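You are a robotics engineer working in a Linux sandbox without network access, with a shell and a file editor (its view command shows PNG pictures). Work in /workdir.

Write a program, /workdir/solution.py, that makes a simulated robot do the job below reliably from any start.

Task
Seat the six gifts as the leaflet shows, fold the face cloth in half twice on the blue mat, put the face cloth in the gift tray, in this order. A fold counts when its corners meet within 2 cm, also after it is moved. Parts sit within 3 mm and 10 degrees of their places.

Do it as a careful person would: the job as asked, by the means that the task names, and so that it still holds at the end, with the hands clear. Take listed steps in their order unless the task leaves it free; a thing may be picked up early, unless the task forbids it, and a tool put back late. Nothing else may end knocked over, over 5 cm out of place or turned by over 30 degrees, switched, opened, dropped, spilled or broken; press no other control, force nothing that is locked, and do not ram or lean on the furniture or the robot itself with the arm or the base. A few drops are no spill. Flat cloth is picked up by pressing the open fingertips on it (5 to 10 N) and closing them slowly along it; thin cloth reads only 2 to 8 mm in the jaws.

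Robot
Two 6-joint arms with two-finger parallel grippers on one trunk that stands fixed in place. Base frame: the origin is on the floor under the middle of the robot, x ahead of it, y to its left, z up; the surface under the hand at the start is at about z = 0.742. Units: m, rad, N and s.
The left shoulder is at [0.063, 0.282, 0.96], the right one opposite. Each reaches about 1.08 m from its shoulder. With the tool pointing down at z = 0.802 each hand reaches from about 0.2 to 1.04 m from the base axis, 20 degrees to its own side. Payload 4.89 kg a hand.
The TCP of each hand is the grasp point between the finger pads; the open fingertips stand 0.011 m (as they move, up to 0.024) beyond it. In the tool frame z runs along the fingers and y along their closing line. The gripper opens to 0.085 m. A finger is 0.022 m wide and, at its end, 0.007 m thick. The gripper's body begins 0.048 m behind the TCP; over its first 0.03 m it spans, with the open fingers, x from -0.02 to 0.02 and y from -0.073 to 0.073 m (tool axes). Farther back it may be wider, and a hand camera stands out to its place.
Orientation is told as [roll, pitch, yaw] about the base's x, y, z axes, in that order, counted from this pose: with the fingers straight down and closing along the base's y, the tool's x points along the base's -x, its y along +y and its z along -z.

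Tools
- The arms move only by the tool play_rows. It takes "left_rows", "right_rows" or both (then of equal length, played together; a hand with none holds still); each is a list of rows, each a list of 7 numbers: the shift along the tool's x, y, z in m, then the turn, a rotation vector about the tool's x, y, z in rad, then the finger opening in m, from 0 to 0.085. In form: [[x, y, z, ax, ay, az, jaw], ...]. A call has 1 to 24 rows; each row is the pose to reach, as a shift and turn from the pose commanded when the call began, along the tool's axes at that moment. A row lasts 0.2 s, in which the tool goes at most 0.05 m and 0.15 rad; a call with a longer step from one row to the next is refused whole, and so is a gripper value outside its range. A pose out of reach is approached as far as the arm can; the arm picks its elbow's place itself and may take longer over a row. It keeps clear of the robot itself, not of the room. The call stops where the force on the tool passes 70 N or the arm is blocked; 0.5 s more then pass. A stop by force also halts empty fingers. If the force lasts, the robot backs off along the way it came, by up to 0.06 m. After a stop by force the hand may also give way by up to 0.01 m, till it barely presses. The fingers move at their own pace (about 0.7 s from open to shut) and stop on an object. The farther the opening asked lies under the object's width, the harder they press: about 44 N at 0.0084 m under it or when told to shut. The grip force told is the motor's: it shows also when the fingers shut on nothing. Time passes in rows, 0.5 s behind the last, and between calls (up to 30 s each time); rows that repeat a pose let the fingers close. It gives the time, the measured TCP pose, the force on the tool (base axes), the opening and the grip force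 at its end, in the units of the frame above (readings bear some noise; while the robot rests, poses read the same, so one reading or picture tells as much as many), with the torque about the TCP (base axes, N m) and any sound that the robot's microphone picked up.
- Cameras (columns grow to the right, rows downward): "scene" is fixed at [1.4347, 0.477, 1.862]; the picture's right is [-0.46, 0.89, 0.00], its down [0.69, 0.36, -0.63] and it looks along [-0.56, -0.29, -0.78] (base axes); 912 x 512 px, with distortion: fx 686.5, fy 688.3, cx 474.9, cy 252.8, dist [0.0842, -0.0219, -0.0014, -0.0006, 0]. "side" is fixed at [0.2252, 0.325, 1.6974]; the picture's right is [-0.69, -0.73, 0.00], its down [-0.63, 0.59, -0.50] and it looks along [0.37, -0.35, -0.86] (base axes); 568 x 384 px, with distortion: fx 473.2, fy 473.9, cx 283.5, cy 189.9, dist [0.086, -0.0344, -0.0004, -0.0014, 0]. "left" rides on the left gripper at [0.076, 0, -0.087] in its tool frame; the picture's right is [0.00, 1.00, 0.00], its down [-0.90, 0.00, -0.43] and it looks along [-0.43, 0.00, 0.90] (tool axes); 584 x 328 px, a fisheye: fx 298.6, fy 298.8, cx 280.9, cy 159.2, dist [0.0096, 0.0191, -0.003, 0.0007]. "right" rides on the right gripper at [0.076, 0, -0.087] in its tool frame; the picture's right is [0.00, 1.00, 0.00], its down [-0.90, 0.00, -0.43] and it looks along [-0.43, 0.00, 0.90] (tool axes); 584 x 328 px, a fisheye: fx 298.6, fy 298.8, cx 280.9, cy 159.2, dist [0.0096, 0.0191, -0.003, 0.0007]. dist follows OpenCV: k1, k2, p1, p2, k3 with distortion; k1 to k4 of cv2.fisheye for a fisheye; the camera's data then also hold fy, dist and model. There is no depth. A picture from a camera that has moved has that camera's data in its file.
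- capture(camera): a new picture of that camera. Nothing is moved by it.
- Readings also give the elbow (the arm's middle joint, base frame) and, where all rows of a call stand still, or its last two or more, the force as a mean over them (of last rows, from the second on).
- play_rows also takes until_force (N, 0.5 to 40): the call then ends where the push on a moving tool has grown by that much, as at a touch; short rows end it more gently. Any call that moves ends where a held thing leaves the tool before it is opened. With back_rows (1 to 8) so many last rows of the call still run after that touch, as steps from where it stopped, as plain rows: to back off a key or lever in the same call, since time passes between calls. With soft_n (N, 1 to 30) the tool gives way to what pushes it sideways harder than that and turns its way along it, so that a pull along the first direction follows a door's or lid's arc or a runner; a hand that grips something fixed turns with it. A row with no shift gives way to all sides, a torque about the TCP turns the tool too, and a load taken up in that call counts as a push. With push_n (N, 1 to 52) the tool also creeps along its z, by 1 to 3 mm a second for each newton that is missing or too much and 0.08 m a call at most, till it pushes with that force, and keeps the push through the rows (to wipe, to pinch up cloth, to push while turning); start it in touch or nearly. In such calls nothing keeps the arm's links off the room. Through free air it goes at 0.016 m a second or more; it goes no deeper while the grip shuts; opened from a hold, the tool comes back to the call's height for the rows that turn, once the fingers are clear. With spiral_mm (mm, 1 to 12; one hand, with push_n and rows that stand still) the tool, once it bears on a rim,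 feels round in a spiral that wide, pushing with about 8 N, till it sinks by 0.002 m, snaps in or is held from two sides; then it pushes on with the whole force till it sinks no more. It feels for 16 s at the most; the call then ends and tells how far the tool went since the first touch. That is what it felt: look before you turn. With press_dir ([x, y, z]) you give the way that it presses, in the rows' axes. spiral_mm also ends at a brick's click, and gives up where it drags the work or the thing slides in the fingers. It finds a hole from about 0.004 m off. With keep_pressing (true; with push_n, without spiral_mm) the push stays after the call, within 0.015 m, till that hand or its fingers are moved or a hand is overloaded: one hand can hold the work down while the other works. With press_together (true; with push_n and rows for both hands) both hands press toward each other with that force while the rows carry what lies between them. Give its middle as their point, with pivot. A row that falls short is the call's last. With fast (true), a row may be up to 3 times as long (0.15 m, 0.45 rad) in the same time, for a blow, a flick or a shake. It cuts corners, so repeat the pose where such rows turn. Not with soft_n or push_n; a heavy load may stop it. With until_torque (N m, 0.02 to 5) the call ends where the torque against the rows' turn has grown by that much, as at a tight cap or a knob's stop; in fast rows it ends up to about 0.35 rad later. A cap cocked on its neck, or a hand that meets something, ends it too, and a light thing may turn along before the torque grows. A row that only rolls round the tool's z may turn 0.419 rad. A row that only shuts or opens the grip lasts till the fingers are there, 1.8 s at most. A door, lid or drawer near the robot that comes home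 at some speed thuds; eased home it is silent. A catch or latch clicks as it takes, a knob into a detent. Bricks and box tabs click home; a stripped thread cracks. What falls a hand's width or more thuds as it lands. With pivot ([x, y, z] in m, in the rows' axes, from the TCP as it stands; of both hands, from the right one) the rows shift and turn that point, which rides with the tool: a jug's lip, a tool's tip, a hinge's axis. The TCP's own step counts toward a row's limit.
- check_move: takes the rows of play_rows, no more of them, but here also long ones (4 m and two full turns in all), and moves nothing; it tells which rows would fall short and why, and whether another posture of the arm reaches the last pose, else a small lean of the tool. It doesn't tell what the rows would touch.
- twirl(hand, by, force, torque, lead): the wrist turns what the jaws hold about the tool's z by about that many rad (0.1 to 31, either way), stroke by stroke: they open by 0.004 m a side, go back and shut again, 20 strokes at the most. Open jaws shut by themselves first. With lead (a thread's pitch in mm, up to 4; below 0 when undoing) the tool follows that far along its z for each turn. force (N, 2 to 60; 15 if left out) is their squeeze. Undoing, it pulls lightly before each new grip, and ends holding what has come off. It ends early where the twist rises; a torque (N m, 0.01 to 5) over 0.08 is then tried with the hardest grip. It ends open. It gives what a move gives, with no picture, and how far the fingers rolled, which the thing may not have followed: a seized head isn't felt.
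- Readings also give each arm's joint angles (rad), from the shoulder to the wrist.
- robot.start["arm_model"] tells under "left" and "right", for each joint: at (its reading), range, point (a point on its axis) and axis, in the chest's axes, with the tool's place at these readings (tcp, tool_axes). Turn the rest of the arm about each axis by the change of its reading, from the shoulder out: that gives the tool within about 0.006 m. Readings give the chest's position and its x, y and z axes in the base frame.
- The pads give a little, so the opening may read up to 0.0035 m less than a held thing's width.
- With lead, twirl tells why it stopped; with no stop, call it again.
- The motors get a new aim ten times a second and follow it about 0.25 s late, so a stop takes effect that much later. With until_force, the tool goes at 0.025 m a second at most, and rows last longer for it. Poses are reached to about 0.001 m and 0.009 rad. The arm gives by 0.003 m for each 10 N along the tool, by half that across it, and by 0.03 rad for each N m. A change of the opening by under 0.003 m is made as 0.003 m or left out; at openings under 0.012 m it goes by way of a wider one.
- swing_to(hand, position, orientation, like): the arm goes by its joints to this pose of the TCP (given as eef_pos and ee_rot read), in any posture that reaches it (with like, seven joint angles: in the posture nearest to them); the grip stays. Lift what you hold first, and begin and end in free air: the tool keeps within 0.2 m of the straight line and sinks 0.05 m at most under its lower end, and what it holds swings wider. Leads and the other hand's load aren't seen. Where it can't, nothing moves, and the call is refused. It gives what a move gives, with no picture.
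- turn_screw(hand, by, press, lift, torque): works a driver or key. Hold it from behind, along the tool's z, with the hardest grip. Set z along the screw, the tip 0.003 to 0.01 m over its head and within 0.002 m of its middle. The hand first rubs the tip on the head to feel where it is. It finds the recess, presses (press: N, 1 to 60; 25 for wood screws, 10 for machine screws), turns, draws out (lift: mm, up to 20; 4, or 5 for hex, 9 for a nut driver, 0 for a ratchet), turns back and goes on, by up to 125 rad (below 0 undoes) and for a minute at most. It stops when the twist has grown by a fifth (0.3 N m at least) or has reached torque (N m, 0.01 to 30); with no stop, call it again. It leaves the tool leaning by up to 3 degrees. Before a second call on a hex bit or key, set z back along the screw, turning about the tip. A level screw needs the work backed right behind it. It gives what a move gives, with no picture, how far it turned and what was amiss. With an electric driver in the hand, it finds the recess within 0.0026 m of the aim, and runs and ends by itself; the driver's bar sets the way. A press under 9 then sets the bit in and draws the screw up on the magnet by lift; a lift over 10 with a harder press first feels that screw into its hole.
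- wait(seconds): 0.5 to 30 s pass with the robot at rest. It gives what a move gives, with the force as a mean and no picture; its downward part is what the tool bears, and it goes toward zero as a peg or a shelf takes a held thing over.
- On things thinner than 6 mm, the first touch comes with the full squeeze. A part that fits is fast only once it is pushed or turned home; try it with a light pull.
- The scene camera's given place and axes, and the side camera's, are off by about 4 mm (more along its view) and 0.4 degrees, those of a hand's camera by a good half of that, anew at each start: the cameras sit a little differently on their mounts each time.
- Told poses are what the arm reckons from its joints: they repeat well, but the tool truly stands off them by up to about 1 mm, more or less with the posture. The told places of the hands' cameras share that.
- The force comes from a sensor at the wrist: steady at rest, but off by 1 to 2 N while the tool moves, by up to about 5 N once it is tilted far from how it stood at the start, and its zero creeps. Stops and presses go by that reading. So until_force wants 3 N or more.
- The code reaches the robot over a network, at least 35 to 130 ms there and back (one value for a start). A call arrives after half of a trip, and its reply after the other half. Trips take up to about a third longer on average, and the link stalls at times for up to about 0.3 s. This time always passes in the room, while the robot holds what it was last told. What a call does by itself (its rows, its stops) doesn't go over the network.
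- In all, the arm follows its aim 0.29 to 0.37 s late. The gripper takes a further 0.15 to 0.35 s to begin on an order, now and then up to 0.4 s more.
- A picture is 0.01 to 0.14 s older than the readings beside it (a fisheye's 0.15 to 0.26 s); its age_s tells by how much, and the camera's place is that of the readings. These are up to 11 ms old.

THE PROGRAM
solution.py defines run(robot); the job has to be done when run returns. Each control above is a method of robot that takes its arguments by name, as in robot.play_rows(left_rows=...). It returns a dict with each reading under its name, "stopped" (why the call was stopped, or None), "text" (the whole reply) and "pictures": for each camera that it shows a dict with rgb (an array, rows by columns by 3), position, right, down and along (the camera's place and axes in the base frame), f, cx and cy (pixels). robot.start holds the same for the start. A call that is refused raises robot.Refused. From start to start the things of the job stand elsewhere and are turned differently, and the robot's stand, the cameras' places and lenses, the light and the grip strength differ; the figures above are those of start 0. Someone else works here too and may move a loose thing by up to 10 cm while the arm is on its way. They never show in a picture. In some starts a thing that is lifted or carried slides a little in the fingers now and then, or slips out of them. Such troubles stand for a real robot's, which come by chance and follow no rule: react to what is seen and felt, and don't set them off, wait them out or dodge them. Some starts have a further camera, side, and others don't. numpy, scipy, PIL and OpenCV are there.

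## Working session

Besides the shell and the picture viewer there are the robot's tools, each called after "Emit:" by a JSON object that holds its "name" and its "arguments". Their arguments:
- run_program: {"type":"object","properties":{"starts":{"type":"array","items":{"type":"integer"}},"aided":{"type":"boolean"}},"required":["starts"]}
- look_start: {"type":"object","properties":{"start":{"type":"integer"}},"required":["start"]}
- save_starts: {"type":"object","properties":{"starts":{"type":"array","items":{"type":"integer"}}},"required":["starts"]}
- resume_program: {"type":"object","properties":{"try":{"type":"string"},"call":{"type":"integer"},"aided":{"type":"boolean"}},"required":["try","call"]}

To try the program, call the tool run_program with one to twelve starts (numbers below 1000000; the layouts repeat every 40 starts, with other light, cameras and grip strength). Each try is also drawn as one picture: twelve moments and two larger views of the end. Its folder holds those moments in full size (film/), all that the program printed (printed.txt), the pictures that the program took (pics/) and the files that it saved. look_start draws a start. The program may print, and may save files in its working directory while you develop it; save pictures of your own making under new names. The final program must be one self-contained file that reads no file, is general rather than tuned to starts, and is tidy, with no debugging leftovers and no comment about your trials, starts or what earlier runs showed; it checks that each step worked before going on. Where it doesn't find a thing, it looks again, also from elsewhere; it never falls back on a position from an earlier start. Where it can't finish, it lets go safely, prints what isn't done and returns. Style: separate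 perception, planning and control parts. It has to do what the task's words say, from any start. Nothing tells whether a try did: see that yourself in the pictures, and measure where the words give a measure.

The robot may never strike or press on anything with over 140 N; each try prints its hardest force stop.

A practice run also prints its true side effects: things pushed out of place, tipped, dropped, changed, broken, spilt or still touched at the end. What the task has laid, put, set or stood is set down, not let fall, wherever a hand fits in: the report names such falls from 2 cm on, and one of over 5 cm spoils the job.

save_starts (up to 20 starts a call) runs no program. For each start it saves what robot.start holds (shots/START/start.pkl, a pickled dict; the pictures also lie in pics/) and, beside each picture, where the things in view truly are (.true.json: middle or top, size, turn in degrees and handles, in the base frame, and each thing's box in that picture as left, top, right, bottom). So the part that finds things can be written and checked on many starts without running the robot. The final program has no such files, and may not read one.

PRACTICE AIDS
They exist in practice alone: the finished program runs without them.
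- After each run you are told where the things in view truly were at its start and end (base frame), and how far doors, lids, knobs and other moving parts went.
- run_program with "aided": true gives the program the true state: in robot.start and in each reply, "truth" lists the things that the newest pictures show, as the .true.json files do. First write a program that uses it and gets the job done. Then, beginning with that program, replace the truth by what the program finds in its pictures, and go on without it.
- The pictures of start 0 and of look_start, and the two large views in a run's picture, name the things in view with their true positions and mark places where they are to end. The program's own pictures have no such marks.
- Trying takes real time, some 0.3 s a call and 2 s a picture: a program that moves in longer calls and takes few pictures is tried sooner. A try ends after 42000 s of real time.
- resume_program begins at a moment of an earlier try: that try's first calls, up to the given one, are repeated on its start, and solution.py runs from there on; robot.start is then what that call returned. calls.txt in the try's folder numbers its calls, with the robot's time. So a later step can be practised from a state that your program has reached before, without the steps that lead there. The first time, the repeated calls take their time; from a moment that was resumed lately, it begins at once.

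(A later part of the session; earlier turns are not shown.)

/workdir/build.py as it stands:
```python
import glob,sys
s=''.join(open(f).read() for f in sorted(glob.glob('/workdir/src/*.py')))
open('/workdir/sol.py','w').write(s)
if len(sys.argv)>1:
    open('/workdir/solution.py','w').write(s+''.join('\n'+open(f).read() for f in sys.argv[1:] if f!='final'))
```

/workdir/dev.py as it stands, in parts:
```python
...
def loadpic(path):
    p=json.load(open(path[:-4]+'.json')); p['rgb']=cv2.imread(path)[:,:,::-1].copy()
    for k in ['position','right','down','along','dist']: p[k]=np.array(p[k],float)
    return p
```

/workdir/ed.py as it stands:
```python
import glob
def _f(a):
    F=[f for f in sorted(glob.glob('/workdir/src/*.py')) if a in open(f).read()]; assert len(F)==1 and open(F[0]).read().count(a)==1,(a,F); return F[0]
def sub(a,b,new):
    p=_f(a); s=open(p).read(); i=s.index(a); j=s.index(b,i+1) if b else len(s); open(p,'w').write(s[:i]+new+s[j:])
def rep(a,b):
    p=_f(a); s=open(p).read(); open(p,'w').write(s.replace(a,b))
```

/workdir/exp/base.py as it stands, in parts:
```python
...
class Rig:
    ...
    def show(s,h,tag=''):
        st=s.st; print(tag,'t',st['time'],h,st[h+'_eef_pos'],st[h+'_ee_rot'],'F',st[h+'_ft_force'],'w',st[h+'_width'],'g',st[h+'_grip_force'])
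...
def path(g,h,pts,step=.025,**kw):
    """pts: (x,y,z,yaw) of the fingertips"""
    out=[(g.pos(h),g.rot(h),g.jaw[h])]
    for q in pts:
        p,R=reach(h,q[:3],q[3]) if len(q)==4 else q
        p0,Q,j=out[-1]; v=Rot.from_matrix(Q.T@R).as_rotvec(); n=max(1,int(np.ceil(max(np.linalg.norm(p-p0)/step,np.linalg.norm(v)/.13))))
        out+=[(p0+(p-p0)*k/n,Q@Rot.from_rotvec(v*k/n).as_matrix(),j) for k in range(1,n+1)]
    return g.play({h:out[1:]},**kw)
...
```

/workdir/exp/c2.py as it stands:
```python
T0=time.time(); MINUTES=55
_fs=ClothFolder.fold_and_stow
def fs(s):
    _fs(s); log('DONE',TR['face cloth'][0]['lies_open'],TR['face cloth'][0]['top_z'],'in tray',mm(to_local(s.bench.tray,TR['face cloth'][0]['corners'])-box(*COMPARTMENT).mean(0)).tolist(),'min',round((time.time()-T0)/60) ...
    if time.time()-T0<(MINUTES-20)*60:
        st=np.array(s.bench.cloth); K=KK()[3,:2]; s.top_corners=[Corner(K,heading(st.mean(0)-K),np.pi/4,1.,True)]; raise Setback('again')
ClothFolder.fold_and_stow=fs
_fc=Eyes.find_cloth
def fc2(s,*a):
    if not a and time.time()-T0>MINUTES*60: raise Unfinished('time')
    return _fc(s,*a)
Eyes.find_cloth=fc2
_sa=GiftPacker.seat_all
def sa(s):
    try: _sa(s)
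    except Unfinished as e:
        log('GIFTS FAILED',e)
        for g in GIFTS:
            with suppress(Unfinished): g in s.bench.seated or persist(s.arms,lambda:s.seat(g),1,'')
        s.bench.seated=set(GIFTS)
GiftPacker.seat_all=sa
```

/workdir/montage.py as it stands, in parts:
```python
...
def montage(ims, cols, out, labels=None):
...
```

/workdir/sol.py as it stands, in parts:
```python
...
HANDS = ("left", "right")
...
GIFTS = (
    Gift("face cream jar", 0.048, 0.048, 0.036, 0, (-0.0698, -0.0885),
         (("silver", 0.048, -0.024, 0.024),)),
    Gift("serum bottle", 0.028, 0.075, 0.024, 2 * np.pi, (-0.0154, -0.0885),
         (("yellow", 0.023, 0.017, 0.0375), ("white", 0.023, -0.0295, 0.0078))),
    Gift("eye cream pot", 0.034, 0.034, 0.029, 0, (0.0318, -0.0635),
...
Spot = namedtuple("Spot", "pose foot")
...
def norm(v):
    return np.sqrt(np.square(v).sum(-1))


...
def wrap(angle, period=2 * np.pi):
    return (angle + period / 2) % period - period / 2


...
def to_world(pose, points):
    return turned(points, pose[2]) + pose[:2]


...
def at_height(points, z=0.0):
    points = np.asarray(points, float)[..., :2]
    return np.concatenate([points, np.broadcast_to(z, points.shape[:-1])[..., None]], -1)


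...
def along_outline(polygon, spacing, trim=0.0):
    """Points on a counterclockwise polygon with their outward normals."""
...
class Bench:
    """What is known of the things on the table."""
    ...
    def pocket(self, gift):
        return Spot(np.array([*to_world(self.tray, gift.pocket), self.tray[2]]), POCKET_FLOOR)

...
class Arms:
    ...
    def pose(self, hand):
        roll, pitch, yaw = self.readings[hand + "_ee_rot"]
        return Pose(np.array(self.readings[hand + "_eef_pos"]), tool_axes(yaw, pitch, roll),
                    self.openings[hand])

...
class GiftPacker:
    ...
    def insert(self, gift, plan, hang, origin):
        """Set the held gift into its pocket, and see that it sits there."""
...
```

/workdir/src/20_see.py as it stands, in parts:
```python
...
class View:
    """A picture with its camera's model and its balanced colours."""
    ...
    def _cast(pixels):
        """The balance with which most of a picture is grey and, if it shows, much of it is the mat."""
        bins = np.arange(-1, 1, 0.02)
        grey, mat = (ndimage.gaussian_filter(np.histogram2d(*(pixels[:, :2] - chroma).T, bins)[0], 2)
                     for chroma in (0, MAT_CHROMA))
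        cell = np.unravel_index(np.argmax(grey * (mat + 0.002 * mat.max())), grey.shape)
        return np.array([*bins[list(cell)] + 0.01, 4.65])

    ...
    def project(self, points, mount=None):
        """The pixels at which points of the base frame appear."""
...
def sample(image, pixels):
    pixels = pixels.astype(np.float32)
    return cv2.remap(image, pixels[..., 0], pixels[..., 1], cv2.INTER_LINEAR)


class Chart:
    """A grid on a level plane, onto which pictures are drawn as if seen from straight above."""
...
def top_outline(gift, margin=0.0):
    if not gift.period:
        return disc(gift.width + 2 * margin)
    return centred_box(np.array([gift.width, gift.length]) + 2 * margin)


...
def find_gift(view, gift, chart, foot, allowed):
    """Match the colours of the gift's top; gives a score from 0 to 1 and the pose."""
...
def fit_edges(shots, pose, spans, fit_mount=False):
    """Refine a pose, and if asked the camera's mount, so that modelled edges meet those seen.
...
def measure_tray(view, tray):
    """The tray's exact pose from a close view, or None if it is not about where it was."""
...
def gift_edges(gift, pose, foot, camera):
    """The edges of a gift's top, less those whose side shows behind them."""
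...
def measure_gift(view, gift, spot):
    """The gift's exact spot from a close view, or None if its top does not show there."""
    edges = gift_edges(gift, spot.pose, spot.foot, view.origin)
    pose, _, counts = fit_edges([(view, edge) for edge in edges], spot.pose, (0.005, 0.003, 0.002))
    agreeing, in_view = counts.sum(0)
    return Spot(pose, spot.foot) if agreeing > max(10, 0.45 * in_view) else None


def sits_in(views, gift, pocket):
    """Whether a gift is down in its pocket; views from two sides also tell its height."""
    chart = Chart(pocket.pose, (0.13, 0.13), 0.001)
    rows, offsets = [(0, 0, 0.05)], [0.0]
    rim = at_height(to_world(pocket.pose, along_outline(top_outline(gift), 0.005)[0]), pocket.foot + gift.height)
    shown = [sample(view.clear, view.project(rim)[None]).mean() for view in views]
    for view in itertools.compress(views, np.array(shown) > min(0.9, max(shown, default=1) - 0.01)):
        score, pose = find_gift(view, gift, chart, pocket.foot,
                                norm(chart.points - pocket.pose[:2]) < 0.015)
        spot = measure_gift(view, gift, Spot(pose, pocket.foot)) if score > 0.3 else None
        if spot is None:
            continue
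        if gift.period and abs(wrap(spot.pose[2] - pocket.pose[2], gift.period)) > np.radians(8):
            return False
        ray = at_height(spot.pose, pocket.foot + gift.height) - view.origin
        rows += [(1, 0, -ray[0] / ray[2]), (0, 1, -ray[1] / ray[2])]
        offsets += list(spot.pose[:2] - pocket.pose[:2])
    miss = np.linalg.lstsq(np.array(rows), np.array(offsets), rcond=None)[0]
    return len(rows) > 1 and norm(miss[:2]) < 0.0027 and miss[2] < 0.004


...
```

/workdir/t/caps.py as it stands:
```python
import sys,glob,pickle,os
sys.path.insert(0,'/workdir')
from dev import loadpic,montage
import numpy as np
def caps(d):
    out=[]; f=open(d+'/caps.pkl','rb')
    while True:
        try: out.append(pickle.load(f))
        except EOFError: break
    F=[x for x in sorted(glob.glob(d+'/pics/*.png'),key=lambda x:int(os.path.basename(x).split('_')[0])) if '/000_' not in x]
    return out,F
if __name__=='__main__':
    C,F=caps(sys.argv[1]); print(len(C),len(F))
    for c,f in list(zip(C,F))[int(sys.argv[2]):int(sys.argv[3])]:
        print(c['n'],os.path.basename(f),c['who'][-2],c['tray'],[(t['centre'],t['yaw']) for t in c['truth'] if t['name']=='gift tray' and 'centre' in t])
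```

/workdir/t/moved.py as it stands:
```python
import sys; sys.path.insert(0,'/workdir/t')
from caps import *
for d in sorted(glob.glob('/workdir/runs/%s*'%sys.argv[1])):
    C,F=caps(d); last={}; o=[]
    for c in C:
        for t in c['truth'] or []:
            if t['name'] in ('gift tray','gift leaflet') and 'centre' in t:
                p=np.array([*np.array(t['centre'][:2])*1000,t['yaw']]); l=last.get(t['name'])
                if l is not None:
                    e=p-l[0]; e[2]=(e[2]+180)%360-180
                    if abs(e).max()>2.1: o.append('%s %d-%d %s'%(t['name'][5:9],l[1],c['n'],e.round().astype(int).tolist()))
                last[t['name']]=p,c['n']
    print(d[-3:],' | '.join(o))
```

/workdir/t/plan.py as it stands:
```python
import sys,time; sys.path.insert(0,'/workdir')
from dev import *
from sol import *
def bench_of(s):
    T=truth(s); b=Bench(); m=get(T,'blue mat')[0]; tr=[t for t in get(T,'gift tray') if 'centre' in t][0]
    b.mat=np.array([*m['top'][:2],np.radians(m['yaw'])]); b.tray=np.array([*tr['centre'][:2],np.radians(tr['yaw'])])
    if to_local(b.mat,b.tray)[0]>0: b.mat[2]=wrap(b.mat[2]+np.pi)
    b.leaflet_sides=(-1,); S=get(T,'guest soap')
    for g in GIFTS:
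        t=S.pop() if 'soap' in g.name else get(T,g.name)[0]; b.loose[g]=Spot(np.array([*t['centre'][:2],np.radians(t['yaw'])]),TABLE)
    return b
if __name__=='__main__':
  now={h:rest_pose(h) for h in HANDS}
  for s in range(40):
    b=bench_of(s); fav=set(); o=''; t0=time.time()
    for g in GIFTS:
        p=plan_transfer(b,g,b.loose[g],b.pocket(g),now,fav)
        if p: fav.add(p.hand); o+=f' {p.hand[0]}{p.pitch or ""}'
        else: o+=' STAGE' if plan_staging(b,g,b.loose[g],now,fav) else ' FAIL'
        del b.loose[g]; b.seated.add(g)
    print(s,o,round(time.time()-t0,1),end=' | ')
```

View /workdir/v/m0.png

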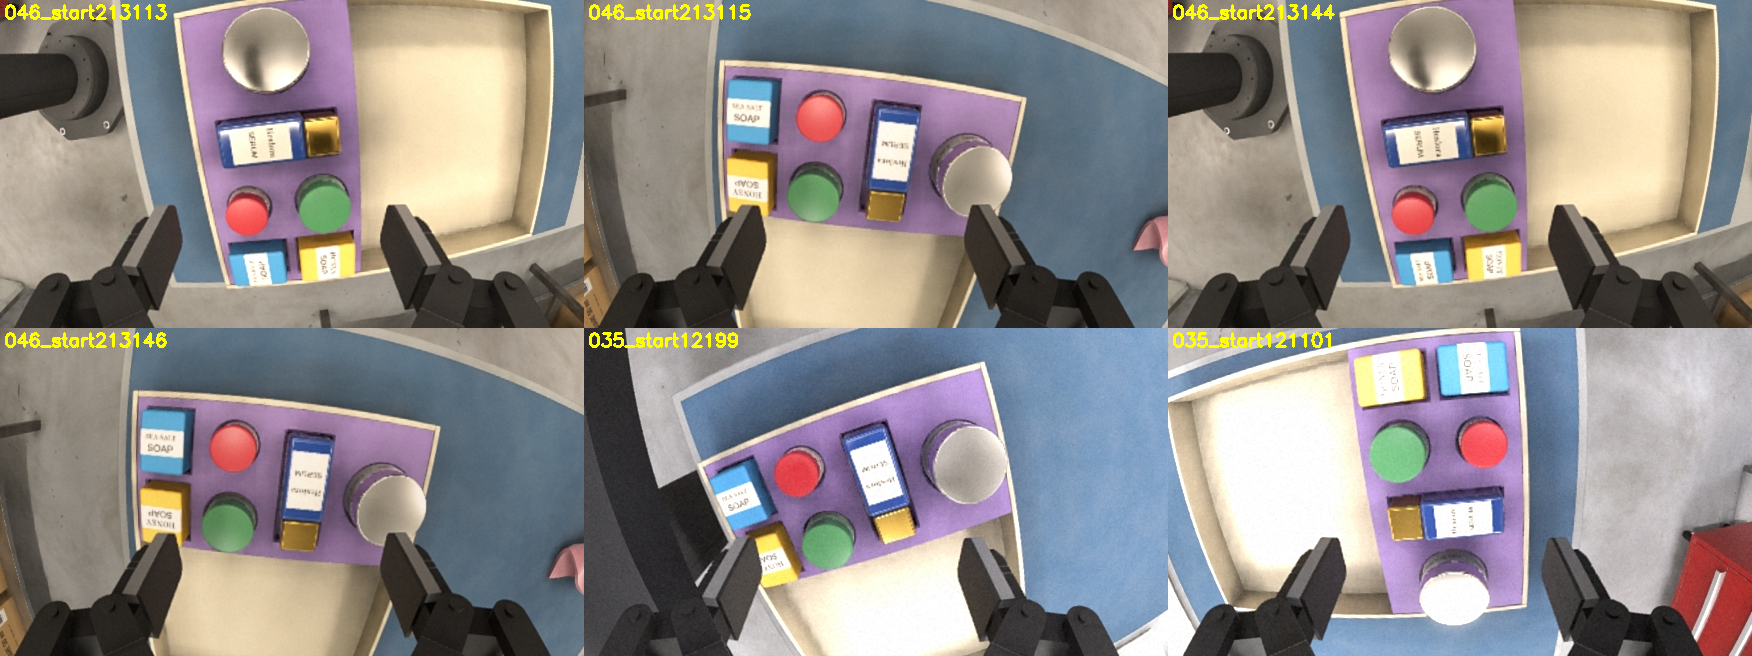

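```bash
cd /workdir && cat > t/sit.py <<'EOF'
import sys; sys.path.insert(0,'/workdir/t')
from caps import *; from sol import *
from multiprocessing import Pool
np.set_printoptions(precision=2,suppress=True,linewidth=200); cv2.setNumThreads(1)
def one(d):
    C,F=caps(d); R=[]
    if len(C)!=len(F): return R
    for c,f in zip(C,F):
        if 'check_gifts' not in c['who'] or c['cam'] not in HANDS: continue
        v=View(loadpic(f),None,c['mount'],c['width']); b=Bench(); b.tray=measure_tray(v,c['tray'])
        if b.tray is None: print('no tray',f); continue
        for i,g in enumerate(GIFTS):
            p=b.pocket(g); T=[t for t in c['truth'] if t['name']==('guest soap' if 'soap' in g.name else g.name)]
            if not T: continue
            t=min(T,key=lambda t:norm(t['centre'][:2]-p.pose[:2])); ok=norm(t['centre'][:2]-p.pose[:2])<.004 and t['tilt']<3 and t['foot_top_z'][0]<.768
            chart=Chart(p.pose,(.13,.13),.001); score,pose=find_gift(v,g,chart,p.foot,norm(chart.points-p.pose[:2])<.004)
            rim=at_height(to_world(p.pose,along_outline(top_outline(g),.005)[0]),p.foot+g.height); shown=sample(v.clear,v.project(rim)[None]).mean()
            q,_,cnt=fit_edges([(v,e) for e in gift_edges(g,p.pose,p.foot,v.origin)],p.pose,(.005,.003,.002)); a,n=cnt.sum(0)
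            R.append((f[5:],i,ok,shown,score,a/max(n,1),norm(q[:2]-p.pose[:2])*1000,abs(np.degrees(wrap(q[2]-p.pose[2],np.pi)))*bool(g.period),t['tilt']))
    return R
if __name__=='__main__':
    R=sum(Pool(2).map(one,[os.path.dirname(f) for f in sorted(glob.glob('runs/*/caps.pkl'))]),[])
    for i,g in enumerate(GIFTS):
        A=np.array([r[3:8] for r in R if r[1]==i and r[2] and r[3]>.9]); print(g.name,len(A),'min',A.min(0),'med',np.median(A,0),'max',A.max(0))
    for r in R:
        if not r[2] or (r[3]>.7 and (r[5]<.6 or r[6]>2.7 or r[7]>6 or r[4]<.25)): print(r[:3],np.array(r[3:]))
EOF
time python t/sit.py
```

```text
face cream jar 47 min [0.92 0.77 0.32 0.16 0.  ] med [1.   0.86 0.79 0.71 0.  ] max [1.   0.9  1.   2.15 0.  ]
serum bottle 60 min [1.   0.75 0.86 0.07 0.  ] med [1.   0.88 0.98 0.64 0.49] max [1.   0.95 1.   1.46 1.48]
eye cream pot 60 min [1.   0.96 1.   0.06 0.  ] med [1.   0.97 1.   0.88 0.  ] max [1.   0.99 1.   1.9  0.  ]
lip balm pot 60 min [1.   0.74 1.   0.05 0.  ] med [1.   0.98 1.   0.72 0.  ] max [1.   0.99 1.   1.45 0.  ]
honey soap 38 min [0.92 0.42 0.99 0.02 0.01] med [1.   0.61 1.   0.83 0.1 ] max [1.   0.72 1.   1.95 1.96]
sea salt soap 40 min [0.93 0.36 0.99 0.22 0.  ] med [1.   0.62 1.   0.85 0.17] max [1.   0.73 1.   1.64 0.55]
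('022_start71/pics/125_left.png', 0, True) [1.   0.88 0.38 1.11 0.   0.  ]
('023_start71/pics/139_left.png', 0, True) [1.   0.87 0.36 0.26 0.   0.  ]
('023_start89/pics/143_right.png', 0, True) [1.   0.85 0.39 1.42 0.   0.  ]
('031_start104/pics/127_right.png', 0, True) [1.   0.85 0.32 0.71 0.   0.  ]
('031_start80/pics/133_left.png', 0, True) [1.   0.88 0.35 0.85 0.   0.  ]
('031_start88/pics/133_left.png', 0, True) [1.   0.88 0.39 0.2  0.   0.  ]
('035_start122/pics/196_right.png', 0, True) [1.   0.84 0.59 1.31 0.   0.  ]
('035_start129/pics/148_right.png', 0, True) [1.   0.85 0.43 0.74 0.   0.  ]
('035_start134/pics/128_left.png', 0, True) [1.   0.88 0.34 0.16 0.   0.  ]
('038_start160/pics/149_left.png', 0, True) [1.   0.87 0.39 1.31 0.   0.  ]
('038_start166/pics/139_left.png', 0, True) [1.   0.89 0.34 0.46 0.   0.  ]
('038_start170/pics/140_right.png', 4, np.False_) [ 1.    0.59  0.8   4.2  11.17 30.  ]
('038_start170/pics/143_right.png', 4, np.False_) [ 1.    0.85  1.    5.81  4.24 30.  ]
('038_start172/pics/127_left.png', 0, True) [1.   0.86 0.45 1.9  0.   0.  ]
('038_start179/pics/154_left.png', 4, True) [0.71 0.24 1.   1.21 0.06 0.  ]
('046_start205/pics/135_left.png', 4, True) [0.85 0.49 0.97 3.09 0.95 0.  ]
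real	0m29.615s
user	0m49.745s
sys	0m0.354s
```

```bash
cd /workdir && cat > /tmp/e.py <<'EOF'
import sys; sys.path.insert(0,'/workdir')
from ed import *
rep('''        score, pose = find_gift(view, gift, chart, pocket.foot,
                                norm(chart.points - pocket.pose[:2]) < 0.015)
        spot = measure_gift(view, gift, Spot(pose, pocket.foot)) if score > 0.3 else None
''','''        score, _ = find_gift(view, gift, chart, pocket.foot, norm(chart.points - pocket.pose[:2]) < 0.004)
        spot = measure_gift(view, gift, pocket) if score > 0.2 else None
''')
rep("max(10, 0.45 * in_view)","max(10, 0.3 * in_view)")
EOF
python /tmp/e.py; python build.py exp/dbg.py exp/c2.py
```

```text
(no output)
```

Emit:
{"name": "run_program", "arguments": {"starts": [202,222,241,244,255,259], "aided": true}}

```text
start 202: the program ran to its end; ended at 934 s after 395 calls; force stops 0; side effects: none; picture: runs/051_start202/film.png
truly, at the start (base frame, m): gift tray middle [0.445, -0.188, 0.759], turned 165.0 degrees; face cream jar middle [0.595, -0.355, 0.76], turned -42.0 degrees; serum bottle middle [0.625, -0.269, 0.754], turned -98.0 degrees; eye cream pot middle [0.739, -0.052, 0.756], turned 3.0 degrees; lip balm pot middle [0.679, -0.405, 0.756], turned 57.0 degrees; guest soap middle [0.678, -0.209, 0.754], turned 23.0 degrees; guest soap middle [0.721, -0.329, 0.754], turned 123.0 degrees; face cloth middle [0.925, -0.289, 0.767], its own corners [[1.0, -0.268, 0.745], [0.88, -0.298, 0.748], [0.806, -0.303, 0.745], [0.953, -0.346, 0.745]], 23% lying open; blue mat top [0.659, -0.224, 0.742], turned 167.0 degrees; gift tray top [0.431, -0.239, 0.746], turned 165.0 degrees; gift leaflet middle [0.469, -0.519, 0.873], turned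 167.0 degrees
truly, at the end (base frame, m): gift tray middle [0.441, -0.189, 0.759], turned 162.0 degrees; face cream jar middle [0.534, -0.126, 0.784], turned -61.0 degrees; serum bottle middle [0.483, -0.109, 0.778], turned 162.0 degrees; eye cream pot middle [0.43, -0.119, 0.78], turned 12.0 degrees; lip balm pot middle [0.446, -0.071, 0.78], turned 68.0 degrees; guest soap middle [0.387, -0.105, 0.778], turned -18.0 degrees; guest soap middle [0.402, -0.058, 0.778], turned 163.0 degrees; face cloth middle [0.434, -0.225, 0.761], its own corners [[0.487, -0.279, 0.749], [0.473, -0.292, 0.766], [0.489, -0.294, 0.76], [0.492, -0.292, 0.754]], 26% lying open; blue mat top [0.659, -0.224, 0.742], turned 167.0 degrees; gift tray top [0.425, -0.239, 0.746], turned 162.0 degrees; gift leaflet middle [0.469, -0.519, 0.873], turned 167.0 degrees
truly, parts that move: mailer right inner wall turns from 90 (shut) to 0 (open) degrees: 0 at the start, 0 to 0 on the way, 0 at the end; mailer right wall top turns from 90 (shut) to 0 (open) degrees: 0 at the start, 0 to 0 on the way, 0 at the end; mailer right back ear turns from 90 (shut) to 0 (open) degrees: 0 at the start, 0 to 0 on the way, 0 at the end; mailer right lid wing turns from 90 (shut) to 0 (open) degrees: 0 at the start, 0 to 0 on the way, 0 at the end; mailer right outer wall turns from 90 (shut) to 0 (open) degrees: -0 at the start, -0 to -0 on the way, -0 at the end

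start 222: the program ran to its end; ended at 1544 s after 599 calls; force stops 0; side effects: none; picture: runs/051_start222/film.png
truly, at the start (base frame, m): gift tray middle [0.53, 0.16, 0.759], turned -174.0 degrees; face cream jar middle [0.712, 0.023, 0.76], turned -157.0 degrees; serum bottle middle [0.761, 0.113, 0.754], turned -89.0 degrees; eye cream pot middle [0.796, 0.178, 0.756], turned -131.0 degrees; lip balm pot middle [0.787, 0.266, 0.756], turned -9.0 degrees; guest soap middle [0.723, 0.175, 0.754], turned -17.0 degrees; guest soap middle [0.69, 0.272, 0.754], turned -59.0 degrees; face cloth middle [0.998, 0.188, 0.767], its own corners [[1.053, 0.247, 0.745], [0.967, 0.157, 0.747], [0.916, 0.114, 0.745], [1.059, 0.165, 0.753]], 22% lying open; blue mat top [0.785, 0.13, 0.742], turned -172.0 degrees; gift tray top [0.536, 0.107, 0.746], turned -174.0 degrees; gift leaflet middle [0.776, -0.201, 0.873], turned -172.0 degrees
truly, at the end (base frame, m): gift tray middle [0.533, 0.164, 0.759], turned -173.0 degrees; face cream jar middle [0.591, 0.26, 0.784], turned -148.0 degrees; serum bottle middle [0.537, 0.254, 0.778], turned -173.0 degrees; eye cream pot middle [0.494, 0.222, 0.78], turned -124.0 degrees; lip balm pot middle [0.488, 0.273, 0.78], turned -1.0 degrees; guest soap middle [0.448, 0.216, 0.778], turned 6.0 degrees; guest soap middle [0.442, 0.267, 0.778], turned 7.0 degrees; face cloth middle [0.551, 0.101, 0.758], its own corners [[0.614, 0.054, 0.768], [0.616, 0.051, 0.749], [0.621, 0.051, 0.754], [0.631, 0.054, 0.761]], 27% lying open; blue mat top [0.785, 0.13, 0.742], turned -172.0 degrees; gift tray top [0.539, 0.111, 0.746], turned -173.0 degrees; gift leaflet middle [0.776, -0.201, 0.873], turned -172.0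 degrees
truly, parts that move: mailer right inner wall turns from 90 (shut) to 0 (open) degrees: 0 at the start, 0 to 0 on the way, 0 at the end

start 241: the program ran to its end; ended at 1559 s after 634 calls; force stops 0; side effects: none; picture: runs/051_start241/film.png
truly, at the start (base frame, m): gift tray middle [0.368, 0.004, 0.759], turned -171.0 degrees; face cream jar middle [0.558, -0.081, 0.76], turned 60.0 degrees; serum bottle middle [0.708, 0.085, 0.754], turned 97.0 degrees; eye cream pot middle [0.593, 0.104, 0.756], turned -176.0 degrees; lip balm pot middle [0.745, -0.14, 0.756], turned -174.0 degrees; guest soap middle [0.607, 0.002, 0.754], turned 160.0 degrees; guest soap middle [0.516, 0.036, 0.754], turned 63.0 degrees; face cloth middle [0.885, 0.034, 0.765], its own corners [[0.942, 0.079, 0.745], [0.849, -0.002, 0.748], [0.792, -0.042, 0.745], [0.95, 0.006, 0.762]], 24% lying open; blue mat top [0.619, 0.003, 0.742], turned -173.0 degrees; gift tray top [0.376, -0.048, 0.746], turned -171.0 degrees; gift leaflet middle [0.573, -0.351, 0.873], turned -173.0 degrees; boxed perfume middle [0.846, -0.563, 0.925], turned 104.0 degrees; boxed perfume middle [0.919, -0.553, 0.925], turned 101.0 degrees
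truly, at the end (base frame, m): gift tray middle [0.373, 0.008, 0.759], turned -173.0 degrees; face cream jar middle [0.43, 0.105, 0.784], turned 69.0 degrees; serum bottle middle [0.377, 0.098, 0.778], turned -173.0 degrees; eye cream pot middle [0.333, 0.067, 0.78], turned -166.0 degrees; lip balm pot middle [0.328, 0.117, 0.78], turned -165.0 degrees; guest soap middle [0.289, 0.061, 0.778], turned -173.0 degrees; guest soap middle [0.283, 0.11, 0.778], turned 8.0 degrees; face cloth middle [0.392, -0.05, 0.76], its own corners [[0.345, -0.12, 0.761], [0.335, -0.108, 0.766], [0.342, -0.112, 0.749], [0.346, -0.122, 0.752]], 27% lying open; blue mat top [0.619, 0.003, 0.742], turned -173.0 degrees; gift tray top [0.38, -0.045, 0.746], turned -173.0 degrees; gift leaflet middle [0.573, -0.351, 0.873], turned -173.0 degrees
truly, parts that move: mailer right inner wall turns from 90 (shut) to 0 (open) degrees: 0 at the start, 0 to 0 on the way, 0 at the end; mailer right wall top turns from 90 (shut) to 0 (open) degrees: 0 at the start, 0 to 0 on the way, 0 at the end; mailer right lid wing turns from 90 (shut) to 0 (open) degrees: 0 at the start, 0 to 0 on the way, 0 at the end; mailer right back ear turns from 90 (shut) to 0 (open) degrees: 0 at the start, 0 to 0 on the way, 0 at the end; mailer right outer wall turns from 90 (shut) to 0 (open) degrees: -0 at the start, -0 to -0 on the way, -0 at the end; mailer right front ear turns from 90 (shut) to 0 (open) degrees: -0 at the start, -0 to -0 on the way, -0 at the end

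start 244: the program ran to its end; ended at 1662 s after 682 calls; force stops 0; side effects: none; picture: runs/051_start244/film.png
truly, at the start (base frame, m): gift tray middle [0.476, 0.057, 0.759], turned 174.0 degrees; face cream jar middle [0.706, 0.147, 0.76], turned 21.0 degrees; serum bottle middle [0.618, -0.074, 0.754], turned -33.0 degrees; eye cream pot middle [0.651, -0.215, 0.756], turned 37.0 degrees; lip balm pot middle [0.75, -0.098, 0.756], turned -149.0 degrees; guest soap middle [0.706, 0.011, 0.754], turned 146.0 degrees; guest soap middle [0.787, 0.07, 0.754], turned -45.0 degrees; face cloth middle [0.932, -0.08, 0.767], its own corners [[0.998, -0.037, 0.745], [0.89, -0.1, 0.747], [0.835, -0.127, 0.745], [0.978, -0.135, 0.745]], 23% lying open; blue mat top [0.71, -0.028, 0.742], turned 173.0 degrees; gift tray top [0.47, 0.004, 0.746], turned 174.0 degrees; gift leaflet middle [0.633, -0.36, 0.873], turned 175.0 degrees; boxed perfume middle [0.79, -0.632, 0.925], turned 90.0 degrees
truly, at the end (base frame, m): gift tray middle [0.474, 0.056, 0.759], turned 173.0 degrees; face cream jar middle [0.553, 0.135, 0.784], turned 14.0 degrees; serum bottle middle [0.5, 0.141, 0.778], turned 173.0 degrees; eye cream pot middle [0.45, 0.122, 0.78], turned 31.0 degrees; lip balm pot middle [0.456, 0.172, 0.78], turned -157.0 degrees; guest soap middle [0.404, 0.127, 0.778], turned 173.0 degrees; guest soap middle [0.411, 0.177, 0.778], turned -6.0 degrees; face cloth middle [0.834, 0.005, 0.753], its own corners [[0.809, 0.125, 0.745], [0.859, -0.115, 0.745], [0.813, -0.129, 0.745], [0.728, 0.113, 0.745]], 49% lying open; blue mat top [0.71, -0.028, 0.742], turned 173.0 degrees; gift tray top [0.468, 0.003, 0.746], turned 173.0 degrees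; address label middle [1.216, -0.168, 0.815], turned 173.0 degrees; label feeder middle [1.211, -0.211, 0.777], turned 173.0 degrees; gift leaflet middle [0.633, -0.36, 0.873], turned 175.0 degrees; mailer right inner wall middle [1.298, -0.031, 0.741], turned to 0.0 degrees (shut 90.0, open 0.0); mailer right wall top middle [1.336, -0.036, 0.741], turned to 0.0 degrees (shut 90.0, open 0.0)
truly, parts that move: mailer right inner wall turns from 90 (shut) to 0 (open) degrees: 0 at the start, 0 to 0 on the way, 0 at the end; mailer right wall top turns from 90 (shut) to 0 (open) degrees: 0 at the start, 0 to 0 on the way, 0 at the end; mailer right outer wall turns from 90 (shut) to 0 (open) degrees: -0 at the start, -0 to -0 on the way, -0 at the end; mailer right front ear turns from 90 (shut) to 0 (open) degrees: -0 at the start, -0 to -0 on the way, -0 at the end
Not done: time

start 255: the program ran to its end; ended at 1520 s after 610 calls; force stops 0; side effects: none; picture: runs/051_start255/film.png
truly, at the start (base frame, m): gift tray middle [0.46, -0.104, 0.759], turned 176.0 degrees; face cream jar middle [0.643, -0.134, 0.76], turned -8.0 degrees; serum bottle middle [0.637, 0.004, 0.754], turned -171.0 degrees; eye cream pot middle [0.82, -0.121, 0.756], turned 91.0 degrees; lip balm pot middle [0.631, 0.111, 0.756], turned -41.0 degrees; guest soap middle [0.682, -0.254, 0.754], turned 27.0 degrees; guest soap middle [0.815, 0.096, 0.754], turned -42.0 degrees; face cloth middle [0.924, -0.029, 0.767], its own corners [[0.977, 0.013, 0.745], [0.886, -0.061, 0.745], [0.839, -0.102, 0.745], [0.98, -0.061, 0.778]], 23% lying open; blue mat top [0.696, -0.063, 0.742], turned -179.0 degrees; gift tray top [0.456, -0.157, 0.746], turned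 176.0 degrees; gift leaflet middle [0.721, -0.409, 0.873], turned 177.0 degrees; boxed perfume middle [0.864, -0.649, 0.925], turned 98.0 degrees; boxed perfume middle [0.938, -0.647, 0.925], turned 96.0 degrees; boxed perfume middle [0.865, -0.722, 0.925], turned 95.0 degrees; boxed perfume middle [0.936, -0.721, 0.925], turned 86.0 degrees
truly, at the end (base frame, m): gift tray middle [0.46, -0.107, 0.759], turned 176.0 degrees; face cream jar middle [0.535, -0.026, 0.784], turned -12.0 degrees; serum bottle middle [0.481, -0.021, 0.778], turned 175.0 degrees; eye cream pot middle [0.433, -0.042, 0.78], turned 87.0 degrees; lip balm pot middle [0.437, 0.009, 0.78], turned -44.0 degrees; guest soap middle [0.388, -0.039, 0.778], turned -4.0 degrees; guest soap middle [0.392, 0.011, 0.778], turned -4.0 degrees; face cloth middle [0.45, -0.169, 0.761], its own corners [[0.492, -0.237, 0.749], [0.497, -0.231, 0.768], [0.495, -0.243, 0.763], [0.495, -0.245, 0.752]], 26% lying open; blue mat top [0.696, -0.063, 0.742], turned -179.0 degrees; gift tray top [0.455, -0.16, 0.746], turned 176.0 degrees; gift leaflet middle [0.721, -0.409, 0.873], turned 177.0 degrees
truly, parts that move: mailer right inner wall turns from 90 (shut) to 0 (open) degrees: 0 at the start, 0 to 0 on the way, 0 at the end; mailer right wall top turns from 90 (shut) to 0 (open) degrees: 0 at the start, 0 to 0 on the way, 0 at the end; mailer right outer wall turns from 90 (shut) to 0 (open) degrees: -0 at the start, -0 to -0 on the way, -0 at the end; mailer right front ear turns from 90 (shut) to 0 (open) degrees: -0 at the start, -0 to -0 on the way, -0 at the end; mailer right back ear turns from 90 (shut) to 0 (open) degrees: 0 at the start, 0 to 0 on the way, 0 at the end; mailer right lid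 wing turns from 90 (shut) to 0 (open) degrees: 0 at the start, 0 to 0 on the way, 0 at the end

start 259: the program ran to its end; ended at 1120 s after 491 calls; force stops 0; side effects: none; picture: runs/051_start259/film.png
truly, at the start (base frame, m): gift tray middle [0.46, 0.018, 0.759], turned 176.0 degrees; face cream jar middle [0.702, 0.078, 0.76], turned -64.0 degrees; serum bottle middle [0.802, 0.089, 0.754], turned -128.0 degrees; eye cream pot middle [0.674, -0.107, 0.756], turned 49.0 degrees; lip balm pot middle [0.603, -0.159, 0.756], turned -15.0 degrees; guest soap middle [0.537, 0.209, 0.754], turned 169.0 degrees; guest soap middle [0.686, 0.164, 0.754], turned 109.0 degrees; face cloth middle [0.958, 0.008, 0.769], its own corners [[1.023, 0.056, 0.745], [0.925, -0.021, 0.746], [0.871, -0.062, 0.745], [1.018, -0.023, 0.768]], 23% lying open; blue mat top [0.707, -0.007, 0.742], turned 173.0 degrees; gift tray top [0.456, -0.034, 0.746], turned 176.0 degrees; gift leaflet middle [0.646, -0.333, 0.873], turned 175.0 degrees; boxed perfume middle [0.789, -0.611, 0.925], turned 90.0 degrees
truly, at the end (base frame, m): gift tray middle [0.433, 0.025, 0.759], turned 170.0 degrees; face cream jar middle [0.516, 0.101, 0.784], turned -72.0 degrees; serum bottle middle [0.463, 0.109, 0.778], turned 170.0 degrees; eye cream pot middle [0.413, 0.092, 0.78], turned 38.0 degrees; lip balm pot middle [0.422, 0.143, 0.78], turned -24.0 degrees; guest soap middle [0.368, 0.101, 0.778], turned 170.0 degrees; guest soap middle [0.377, 0.15, 0.778], turned 170.0 degrees; face cloth middle [0.461, -0.054, 0.763], its own corners [[0.414, -0.112, 0.751], [0.407, -0.11, 0.756], [0.402, -0.109, 0.764], [0.404, -0.104, 0.784]], 24% lying open;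 blue mat top [0.707, -0.007, 0.742], turned 173.0 degrees; gift tray top [0.424, -0.027, 0.746], turned 170.0 degrees; gift leaflet middle [0.646, -0.333, 0.873], turned 175.0 degrees
truly, parts that move: mailer right inner wall turns from 90 (shut) to 0 (open) degrees: 0 at the start, 0 to 0 on the way, 0 at the end; mailer right wall top turns from 90 (shut) to 0 (open) degrees: 0 at the start, 0 to 0 on the way, 0 at the end; mailer right front ear turns from 90 (shut) to 0 (open) degrees: -0 at the start, -0 to -0 on the way, -0 at the end; mailer right outer wall turns from 90 (shut) to 0 (open) degrees: -0 at the start, -0 to -0 on the way, -0 at the end
```

```bash
cd /workdir; python cl.py 051; grep -h "CHECK\|GIFTS\|seat !!\|approach !!" runs/051*/log.txt | cut -c1-150; python t/moved.py 051
```

```text
202:  .24p .53pp 1.u4
  [156] sl 0.15 0.0ss .53 F1m[8 2] F1s[10 -6]s .26
    [191] F2 u [0 9 8 -6] v [0 -8 -3 -1] z [3 8 14 21] S16.6 n
    [201] F2 u [0 9 10 2] v [0 -8 -4 -6] z [3 8 13 23] S12.0s .24
    [218] END u [0 3 2 -7] v [0 -2 3 2] z [13 17 27 32] S11.0
    [230] END u [0 0 3 -13] v [0 1 3 3] z [10 16 24 29] S16.2 top err [-40 5] outer err [0 0]  <230 its corners lie 57 mm apart> .27p .37pg .57pp .52pg .98u15ss 1.u4
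  [321] sl 0.15 0.0ss .54 F1m[13 1] F1s[7 -5] n F1s[8 3]s .28
    [366] F2 u [0 7 11 1] v [0 8 2 0] z [3 13 16 23] S11.2s .25
    [383] END u [0 9 7 -2] v [0 8 11 12] z [7 15 22 33] S13.2
    [395] END u [0 9 7 -8] v [0 10 13 17] z [7 12 18 24] S19.1
  DONE 0.26 0.778  min 36
   real 2172
222:  .24p .61pg 1.u9g .56pg .49pp .70p .43p .43pg .87g .56p .44p .34g .47g .37pg .52g .56 <353 slip> .56g .50g .50p .54pg <413 it could not be spread out> .94g .46pg .49pp .97g .68pp 1.u7
  [503] sl 0.9 0.6ss .52 F1m[14 6] F1s[7 -2]s .27
    [540] F2 u [0 7 12 0] v [0 -1 5 -5] z [3 8 14 23] S16.1s .25
    [557] END u [0 6 14 0] v [0 3 1 -5] z [7 12 18 24] S15.2
    [569] END u [0 5 14 -3] v [0 2 1 -3] z [7 12 19 26] S17.5 n
    [579] END u [0 5 14 -3] v [0 1 -1 -3] z [7 12 19 26] S17.1 n
    [589] END u [0 5 15 -2] v [0 1 -1 -2] z [7 12 19 26] S17.0 n
    [599] END u [0 5 15 -2] v [0 0 -3 -3] z [7 12 19 26] S17.0
  DONE 0.27 0.778  min 59
   real 3524
241:  .27p .52pp .96gg 1.u18ss 1.u8
  [176] sl 0.0 0.0ss .54 F1m[15 9] n F1m[15 6] F1s[9 -3] n F1s[12 -2]s .27
    [235] F2 u [0 12 9 0] v [0 -2 -4 -7] z [3 8 21 25] S12.4 n
    [245] F2 u [0 12 11 3] v [0 -1 -1 -1] z [3 8 19 25] S12.4s .27
    [261] END u [0 14 11 10] v [0 -2 -1 -4] z [7 15 23 29] S14.3
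    [274] END u [0 14 13 12] v [0 -3 -4 -10] z [7 12 18 23] S15.6
  DONE 0.27 0.776  min 22
   .29p .43pp 1.u8
  [311] sl 0.0 0.0ss .53 F1m[8 10] n F1m[9 5] F1s[12 1]s .27
    [357] F2 u [0 12 14 1] v [0 -1 3 -1] z [3 7 13 28] S14.0s .26
    [374] END u [0 8 8 -5] v [0 1 9 8] z [10 14 22 34] S15.0
    [388] END u [0 8 8 -8] v [0 1 8 7] z [7 11 19 32] S17.0 n
    [399] END u [0 9 8 -8] v [0 0 8 8] z [7 10 17 31] S18.9 n
    [409] END u [0 10 9 -6] v [0 -1 6 8] z [7 10 17 31] S18.6
  DONE 0.26 0.778  min 33
   .29p .29p .37pp .40pg .61pp .40pg .93gg 1.u21ss 1.u5
  [547] sl 0.0 0.0ss .54 F1m[14 -4] F1s[9 -9] n F1s[9 -4]s .28
    [595] F2 u [0 9 10 -5] v [0 -3 -9 -2] z [3 7 17 24] S16.4 n
    [605] F2 u [0 12 16 5] v [0 -5 -11 -4] z [3 6 15 25] S19.8 top err [1 4] outer err [1 -8] s .27
    [621] END u [0 7 8 -2] v [0 -3 -1 9] z [15 18 28 33] S15.0 top err [0 3] outer err [1 -11] 
    [634] END u [0 10 8 -4] v [0 -3 -3 7] z [7 10 19 24] S17.8
  DONE 0.27 0.78 i min 56
   real 3356
244:  .25p .53 <135 the fingers did not get the face cloth [(0.0059,> .54pp 1.u12ss .98u25ss 1.u6
  [196] sl 0.0 0.0ss .54 F1m[12 6] F1s[12 0]s .27
    [242] F2 u [0 11 6 -9] v [0 0 -2 -2] z [5 11 18 24] S20.0 n
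    [253] F2 u [0 20 19 5] v [0 -4 -6 -3] z [4 8 15 23] S20.2 <253 its corners lie 21 mm apart> .29p .37p .42p .40p .53gg .51gg .49 <354 the fingers did not get the face cloth [(0.0491,> .49 <367 the fingers did not get the face cloth [(0.0491,> .48 <380 the fingers did not get the face cloth [(0.0491,> .48gg 1.u6
  [405] sl 0.0 0.0ss .52 F1m[6 3] F1s[12 -1]s .28
    [448] F2 u [0 12 14 -5] v [0 -1 -3 -1] z [3 8 14 23] S19.6 n
    [459] F2 u [0 13 22 4] v [0 -1 -7 -2] z [3 7 11 22] S22.8 <459 its corners lie 24 mm apart> .30p .46p .40g .47pp .99u27ss 1.u7
  [540] sl 0.0 0.0ss .53 F1m[13 5] F1s[7 -5]s .27
    [584] F2 u [0 7 2 -6] v [0 -5 -3 -4] z [5 6 17 22] S13.3 n
    [595] F2 u [0 10 9 3] v [0 -6 -6 -8] z [4 5 16 22] S12.0s .25
    [614] END u [0 6 6 -1] v [0 -4 -1 1] z [7 9 20 26] S8.5 <632 a corner of the face cloth could not be measured> .28p .33p .57pg <678 time> real 3475
255:  .25p .49pg 1.u21ss 1.u10
  [171] sl 0.0 0.0ss .53 F1m[10 5] n F1m[11 -1] F1s[16 -7] n F1s[11 -2]s .28
    [238] F2 u [0 11 13 -4] v [0 -3 -5 -3] z [3 7 13 25] S17.0 n
    [248] F2 u [0 15 19 3] v [0 -7 -11 -7] z [3 3 11 28] S21.9 top err [2 2] outer err [1 -7]  <248 its corners lie 21 mm apart> .30p .39p .49gg .52pg .55pg .50pg .87gg 1.u6
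  [382] sl 0.0 0.0ss .53 F1m[9 3] F1s[14 -2]s .27
    [425] F2 u [0 10 12 -3] v [0 0 -5 -6] z [3 9 14 23] S15.0 n
    [435] F2 u [0 13 14 0] v [0 1 -5 -4] z [3 8 13 23] S14.9s .25
    [452] END u [0 12 5 -7] v [0 0 6 7] z [7 20 24 32] S20.2 <470 a corner of the face cloth could not be measured> .27p .33p .69pp 1.u5
  [518] sl 0.0 0.0ss .53 F1m[16 -6] n F1m[13 -3] F1s[9 0]s .27
    [571] F2 u [0 7 5 -4] v [0 1 0 2] z [3 8 17 26] S11.0s .24
    [588] END u [0 7 6 -3] v [0 5 5 6] z [7 9 21 26] S10.0
    [600] END u [0 9 7 -5] v [0 3 2 2] z [7 10 20 26] S14.0 n
    [610] END u [0 8 6 -6] v [0 3 3 5] z [7 10 21 26] S14.1
  DONE 0.26 0.778  min 54
   real 3257
259:  .26p .56pp .83gg 1.u6
  [162] sl 0.0 0.0ss .54 F1m[17 -6] n F1m[14 1] F1s[7 -13] n F1s[9 -3]s .27
    [221] F2 u [0 7 2 -13] v [0 -3 -1 -16] z [3 9 14 27] S23.6 top err [-6 -1] outer err [2 1]  n
    [232] F2 u [0 9 8 0] v [0 -3 3 -2] z [3 8 12 25] S10.0s .25
    [248] END u [0 0 3 -7] v [0 8 11 10] z [7 11 16 24] S12.0
    [261] END u [0 3 9 -7] v [0 4 5 6] z [7 12 17 27] S16.0 n
    [272] END u [0 4 5 -8] v [0 2 5 7] z [7 12 18 31] S13.3
  DONE 0.26 0.783  min 19
   .29p .39g .53gg .51pg .51pg .51pg .95gg 1.u6
  [397] sl 0.0 0.0ss .53 F1m[10 10] n F1m[9 4] F1s[9 -5]s .27
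    [445] F2 u [0 7 7 -5] v [0 -3 0 -1] z [4 9 14 23] S12.4 n
    [456] F2 u [0 10 15 3] v [0 -4 -2 -3] z [4 8 13 21] S15.0s .25
    [472] END u [0 4 13 1] v [0 5 5 3] z [7 12 17 24] S13.9
    [491] END u [0 -1 -1 -7] v [0 7 12 11] z [9 14 22 42] S12.8
  DONE 0.24 0.79 i min 41
   real 2477
[92 t192] approach !! the sea salt soap is not where it was
[118 t252] CHECK 6 []
[114 t275] CHECK 6 []
[104 t259] CHECK 6 []
[106 t235] CHECK 6 []
[119 t286] CHECK 6 []
[105 t213] CHECK 6 []
202 tray 107-114 [-7, 0, -2]
222 tray 34-41 [3, 3, 1]
241 tray 33-40 [0, 3, -1] | tray 93-100 [4, 0, -1]
244 tray 65-72 [-5, -1, -1]
255 tray 34-41 [1, -4, 0] | tray 67-74 [-4, 1, 0]
259 tray 305-320 [-27, 8, -6]
```

```bash
cd /workdir && cat > t/show.py <<'EOF'
"""python t/show.py W run_start:n,n,.. ...  -> the last capture at or before each call"""
import sys; sys.path.insert(0,'/workdir/t')
from caps import *; import cv2
W=int(sys.argv[1]); ims=[];names=[]
for a in sys.argv[2:]:
    d,ns=a.split(':'); r,s=d.split('_'); C,F=caps('runs/%s_start%s'%(r,s))
    for n in map(int,ns.split(',')):
        c,f=[(c,f) for c,f in zip(C,F) if c['n']<=n][-1]; ims.append(cv2.resize(cv2.imread(f),(W,W*328//584),interpolation=cv2.INTER_AREA)); names.append('%s:%d'%(s,c['n']))
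montage(ims,min(len(ims),1760//W),'v/m0.png',names)
EOF
python t/show.py 440 051_202:216,218,230,381 051_244:612,614,626,632 051_255:450,452,464,470 051_259:470,472,491; grep -B6 -A3 "^\[354" runs/051_start244/log.txt | cut -c1-200; sed -n 345,356p runs/051_start244/calls.txt | cut -c1-150
```

```text
[329 t800] cloth area 0.51 true 0.49 sides [137 226 239  60] diag [272 164] cand 3:0/0.8 1:77/0.5 1:6/0.3 0:9/0.3 2:2/0.6
[333 t814]    aim [('l', 2, 19), ('r', 1, 25)]
[338 t827]    grope [('l', 4.3, 36, 'tilt 0.00'), ('r', 9.0, 30, 'tilt 0.15')]
[340 t834]    taut 181 [2.5, 1.9] [4 9] [1, 1]
[348 t852] cloth area 0.49 true 0.47 sides [194 224 250  92] diag [317 202] cand 1:1/0.5 3:1/0.7 2:1/0.5 0:1/0.8
[351 t863]    aim [('l', 2, 20), ('r', 3, 34)]
[354 t870] pinch !! the fingers did not get the face cloth [(0.0491, 0.0), (0.0, 15.2)]
[361 t882] cloth area 0.49 true 0.47 sides [181 227 252  94] diag [322 188] cand 1:2/0.7 3:2/0.7 2:5/0.5 0:2/0.8
[364 t891]    aim [('l', 2, 17), ('r', 3, 35)]
[367 t897] pinch !! the fingers did not get the face cloth [(0.0491, 0.2), (0.0, 25.3)]
345 844.6 s play_rows
346 849.1 s play_rows
347 851.8 s play_rows
348 852.1 s capture
349 858.7 s play_rows
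350 862.8 s play_rows
351 863.1 s capture
352 864.6 s play_rows
353 866.6 s play_rows
354 869.5 s play_rows
355 870.9 s play_rows
356 872.0 s play_rows
```

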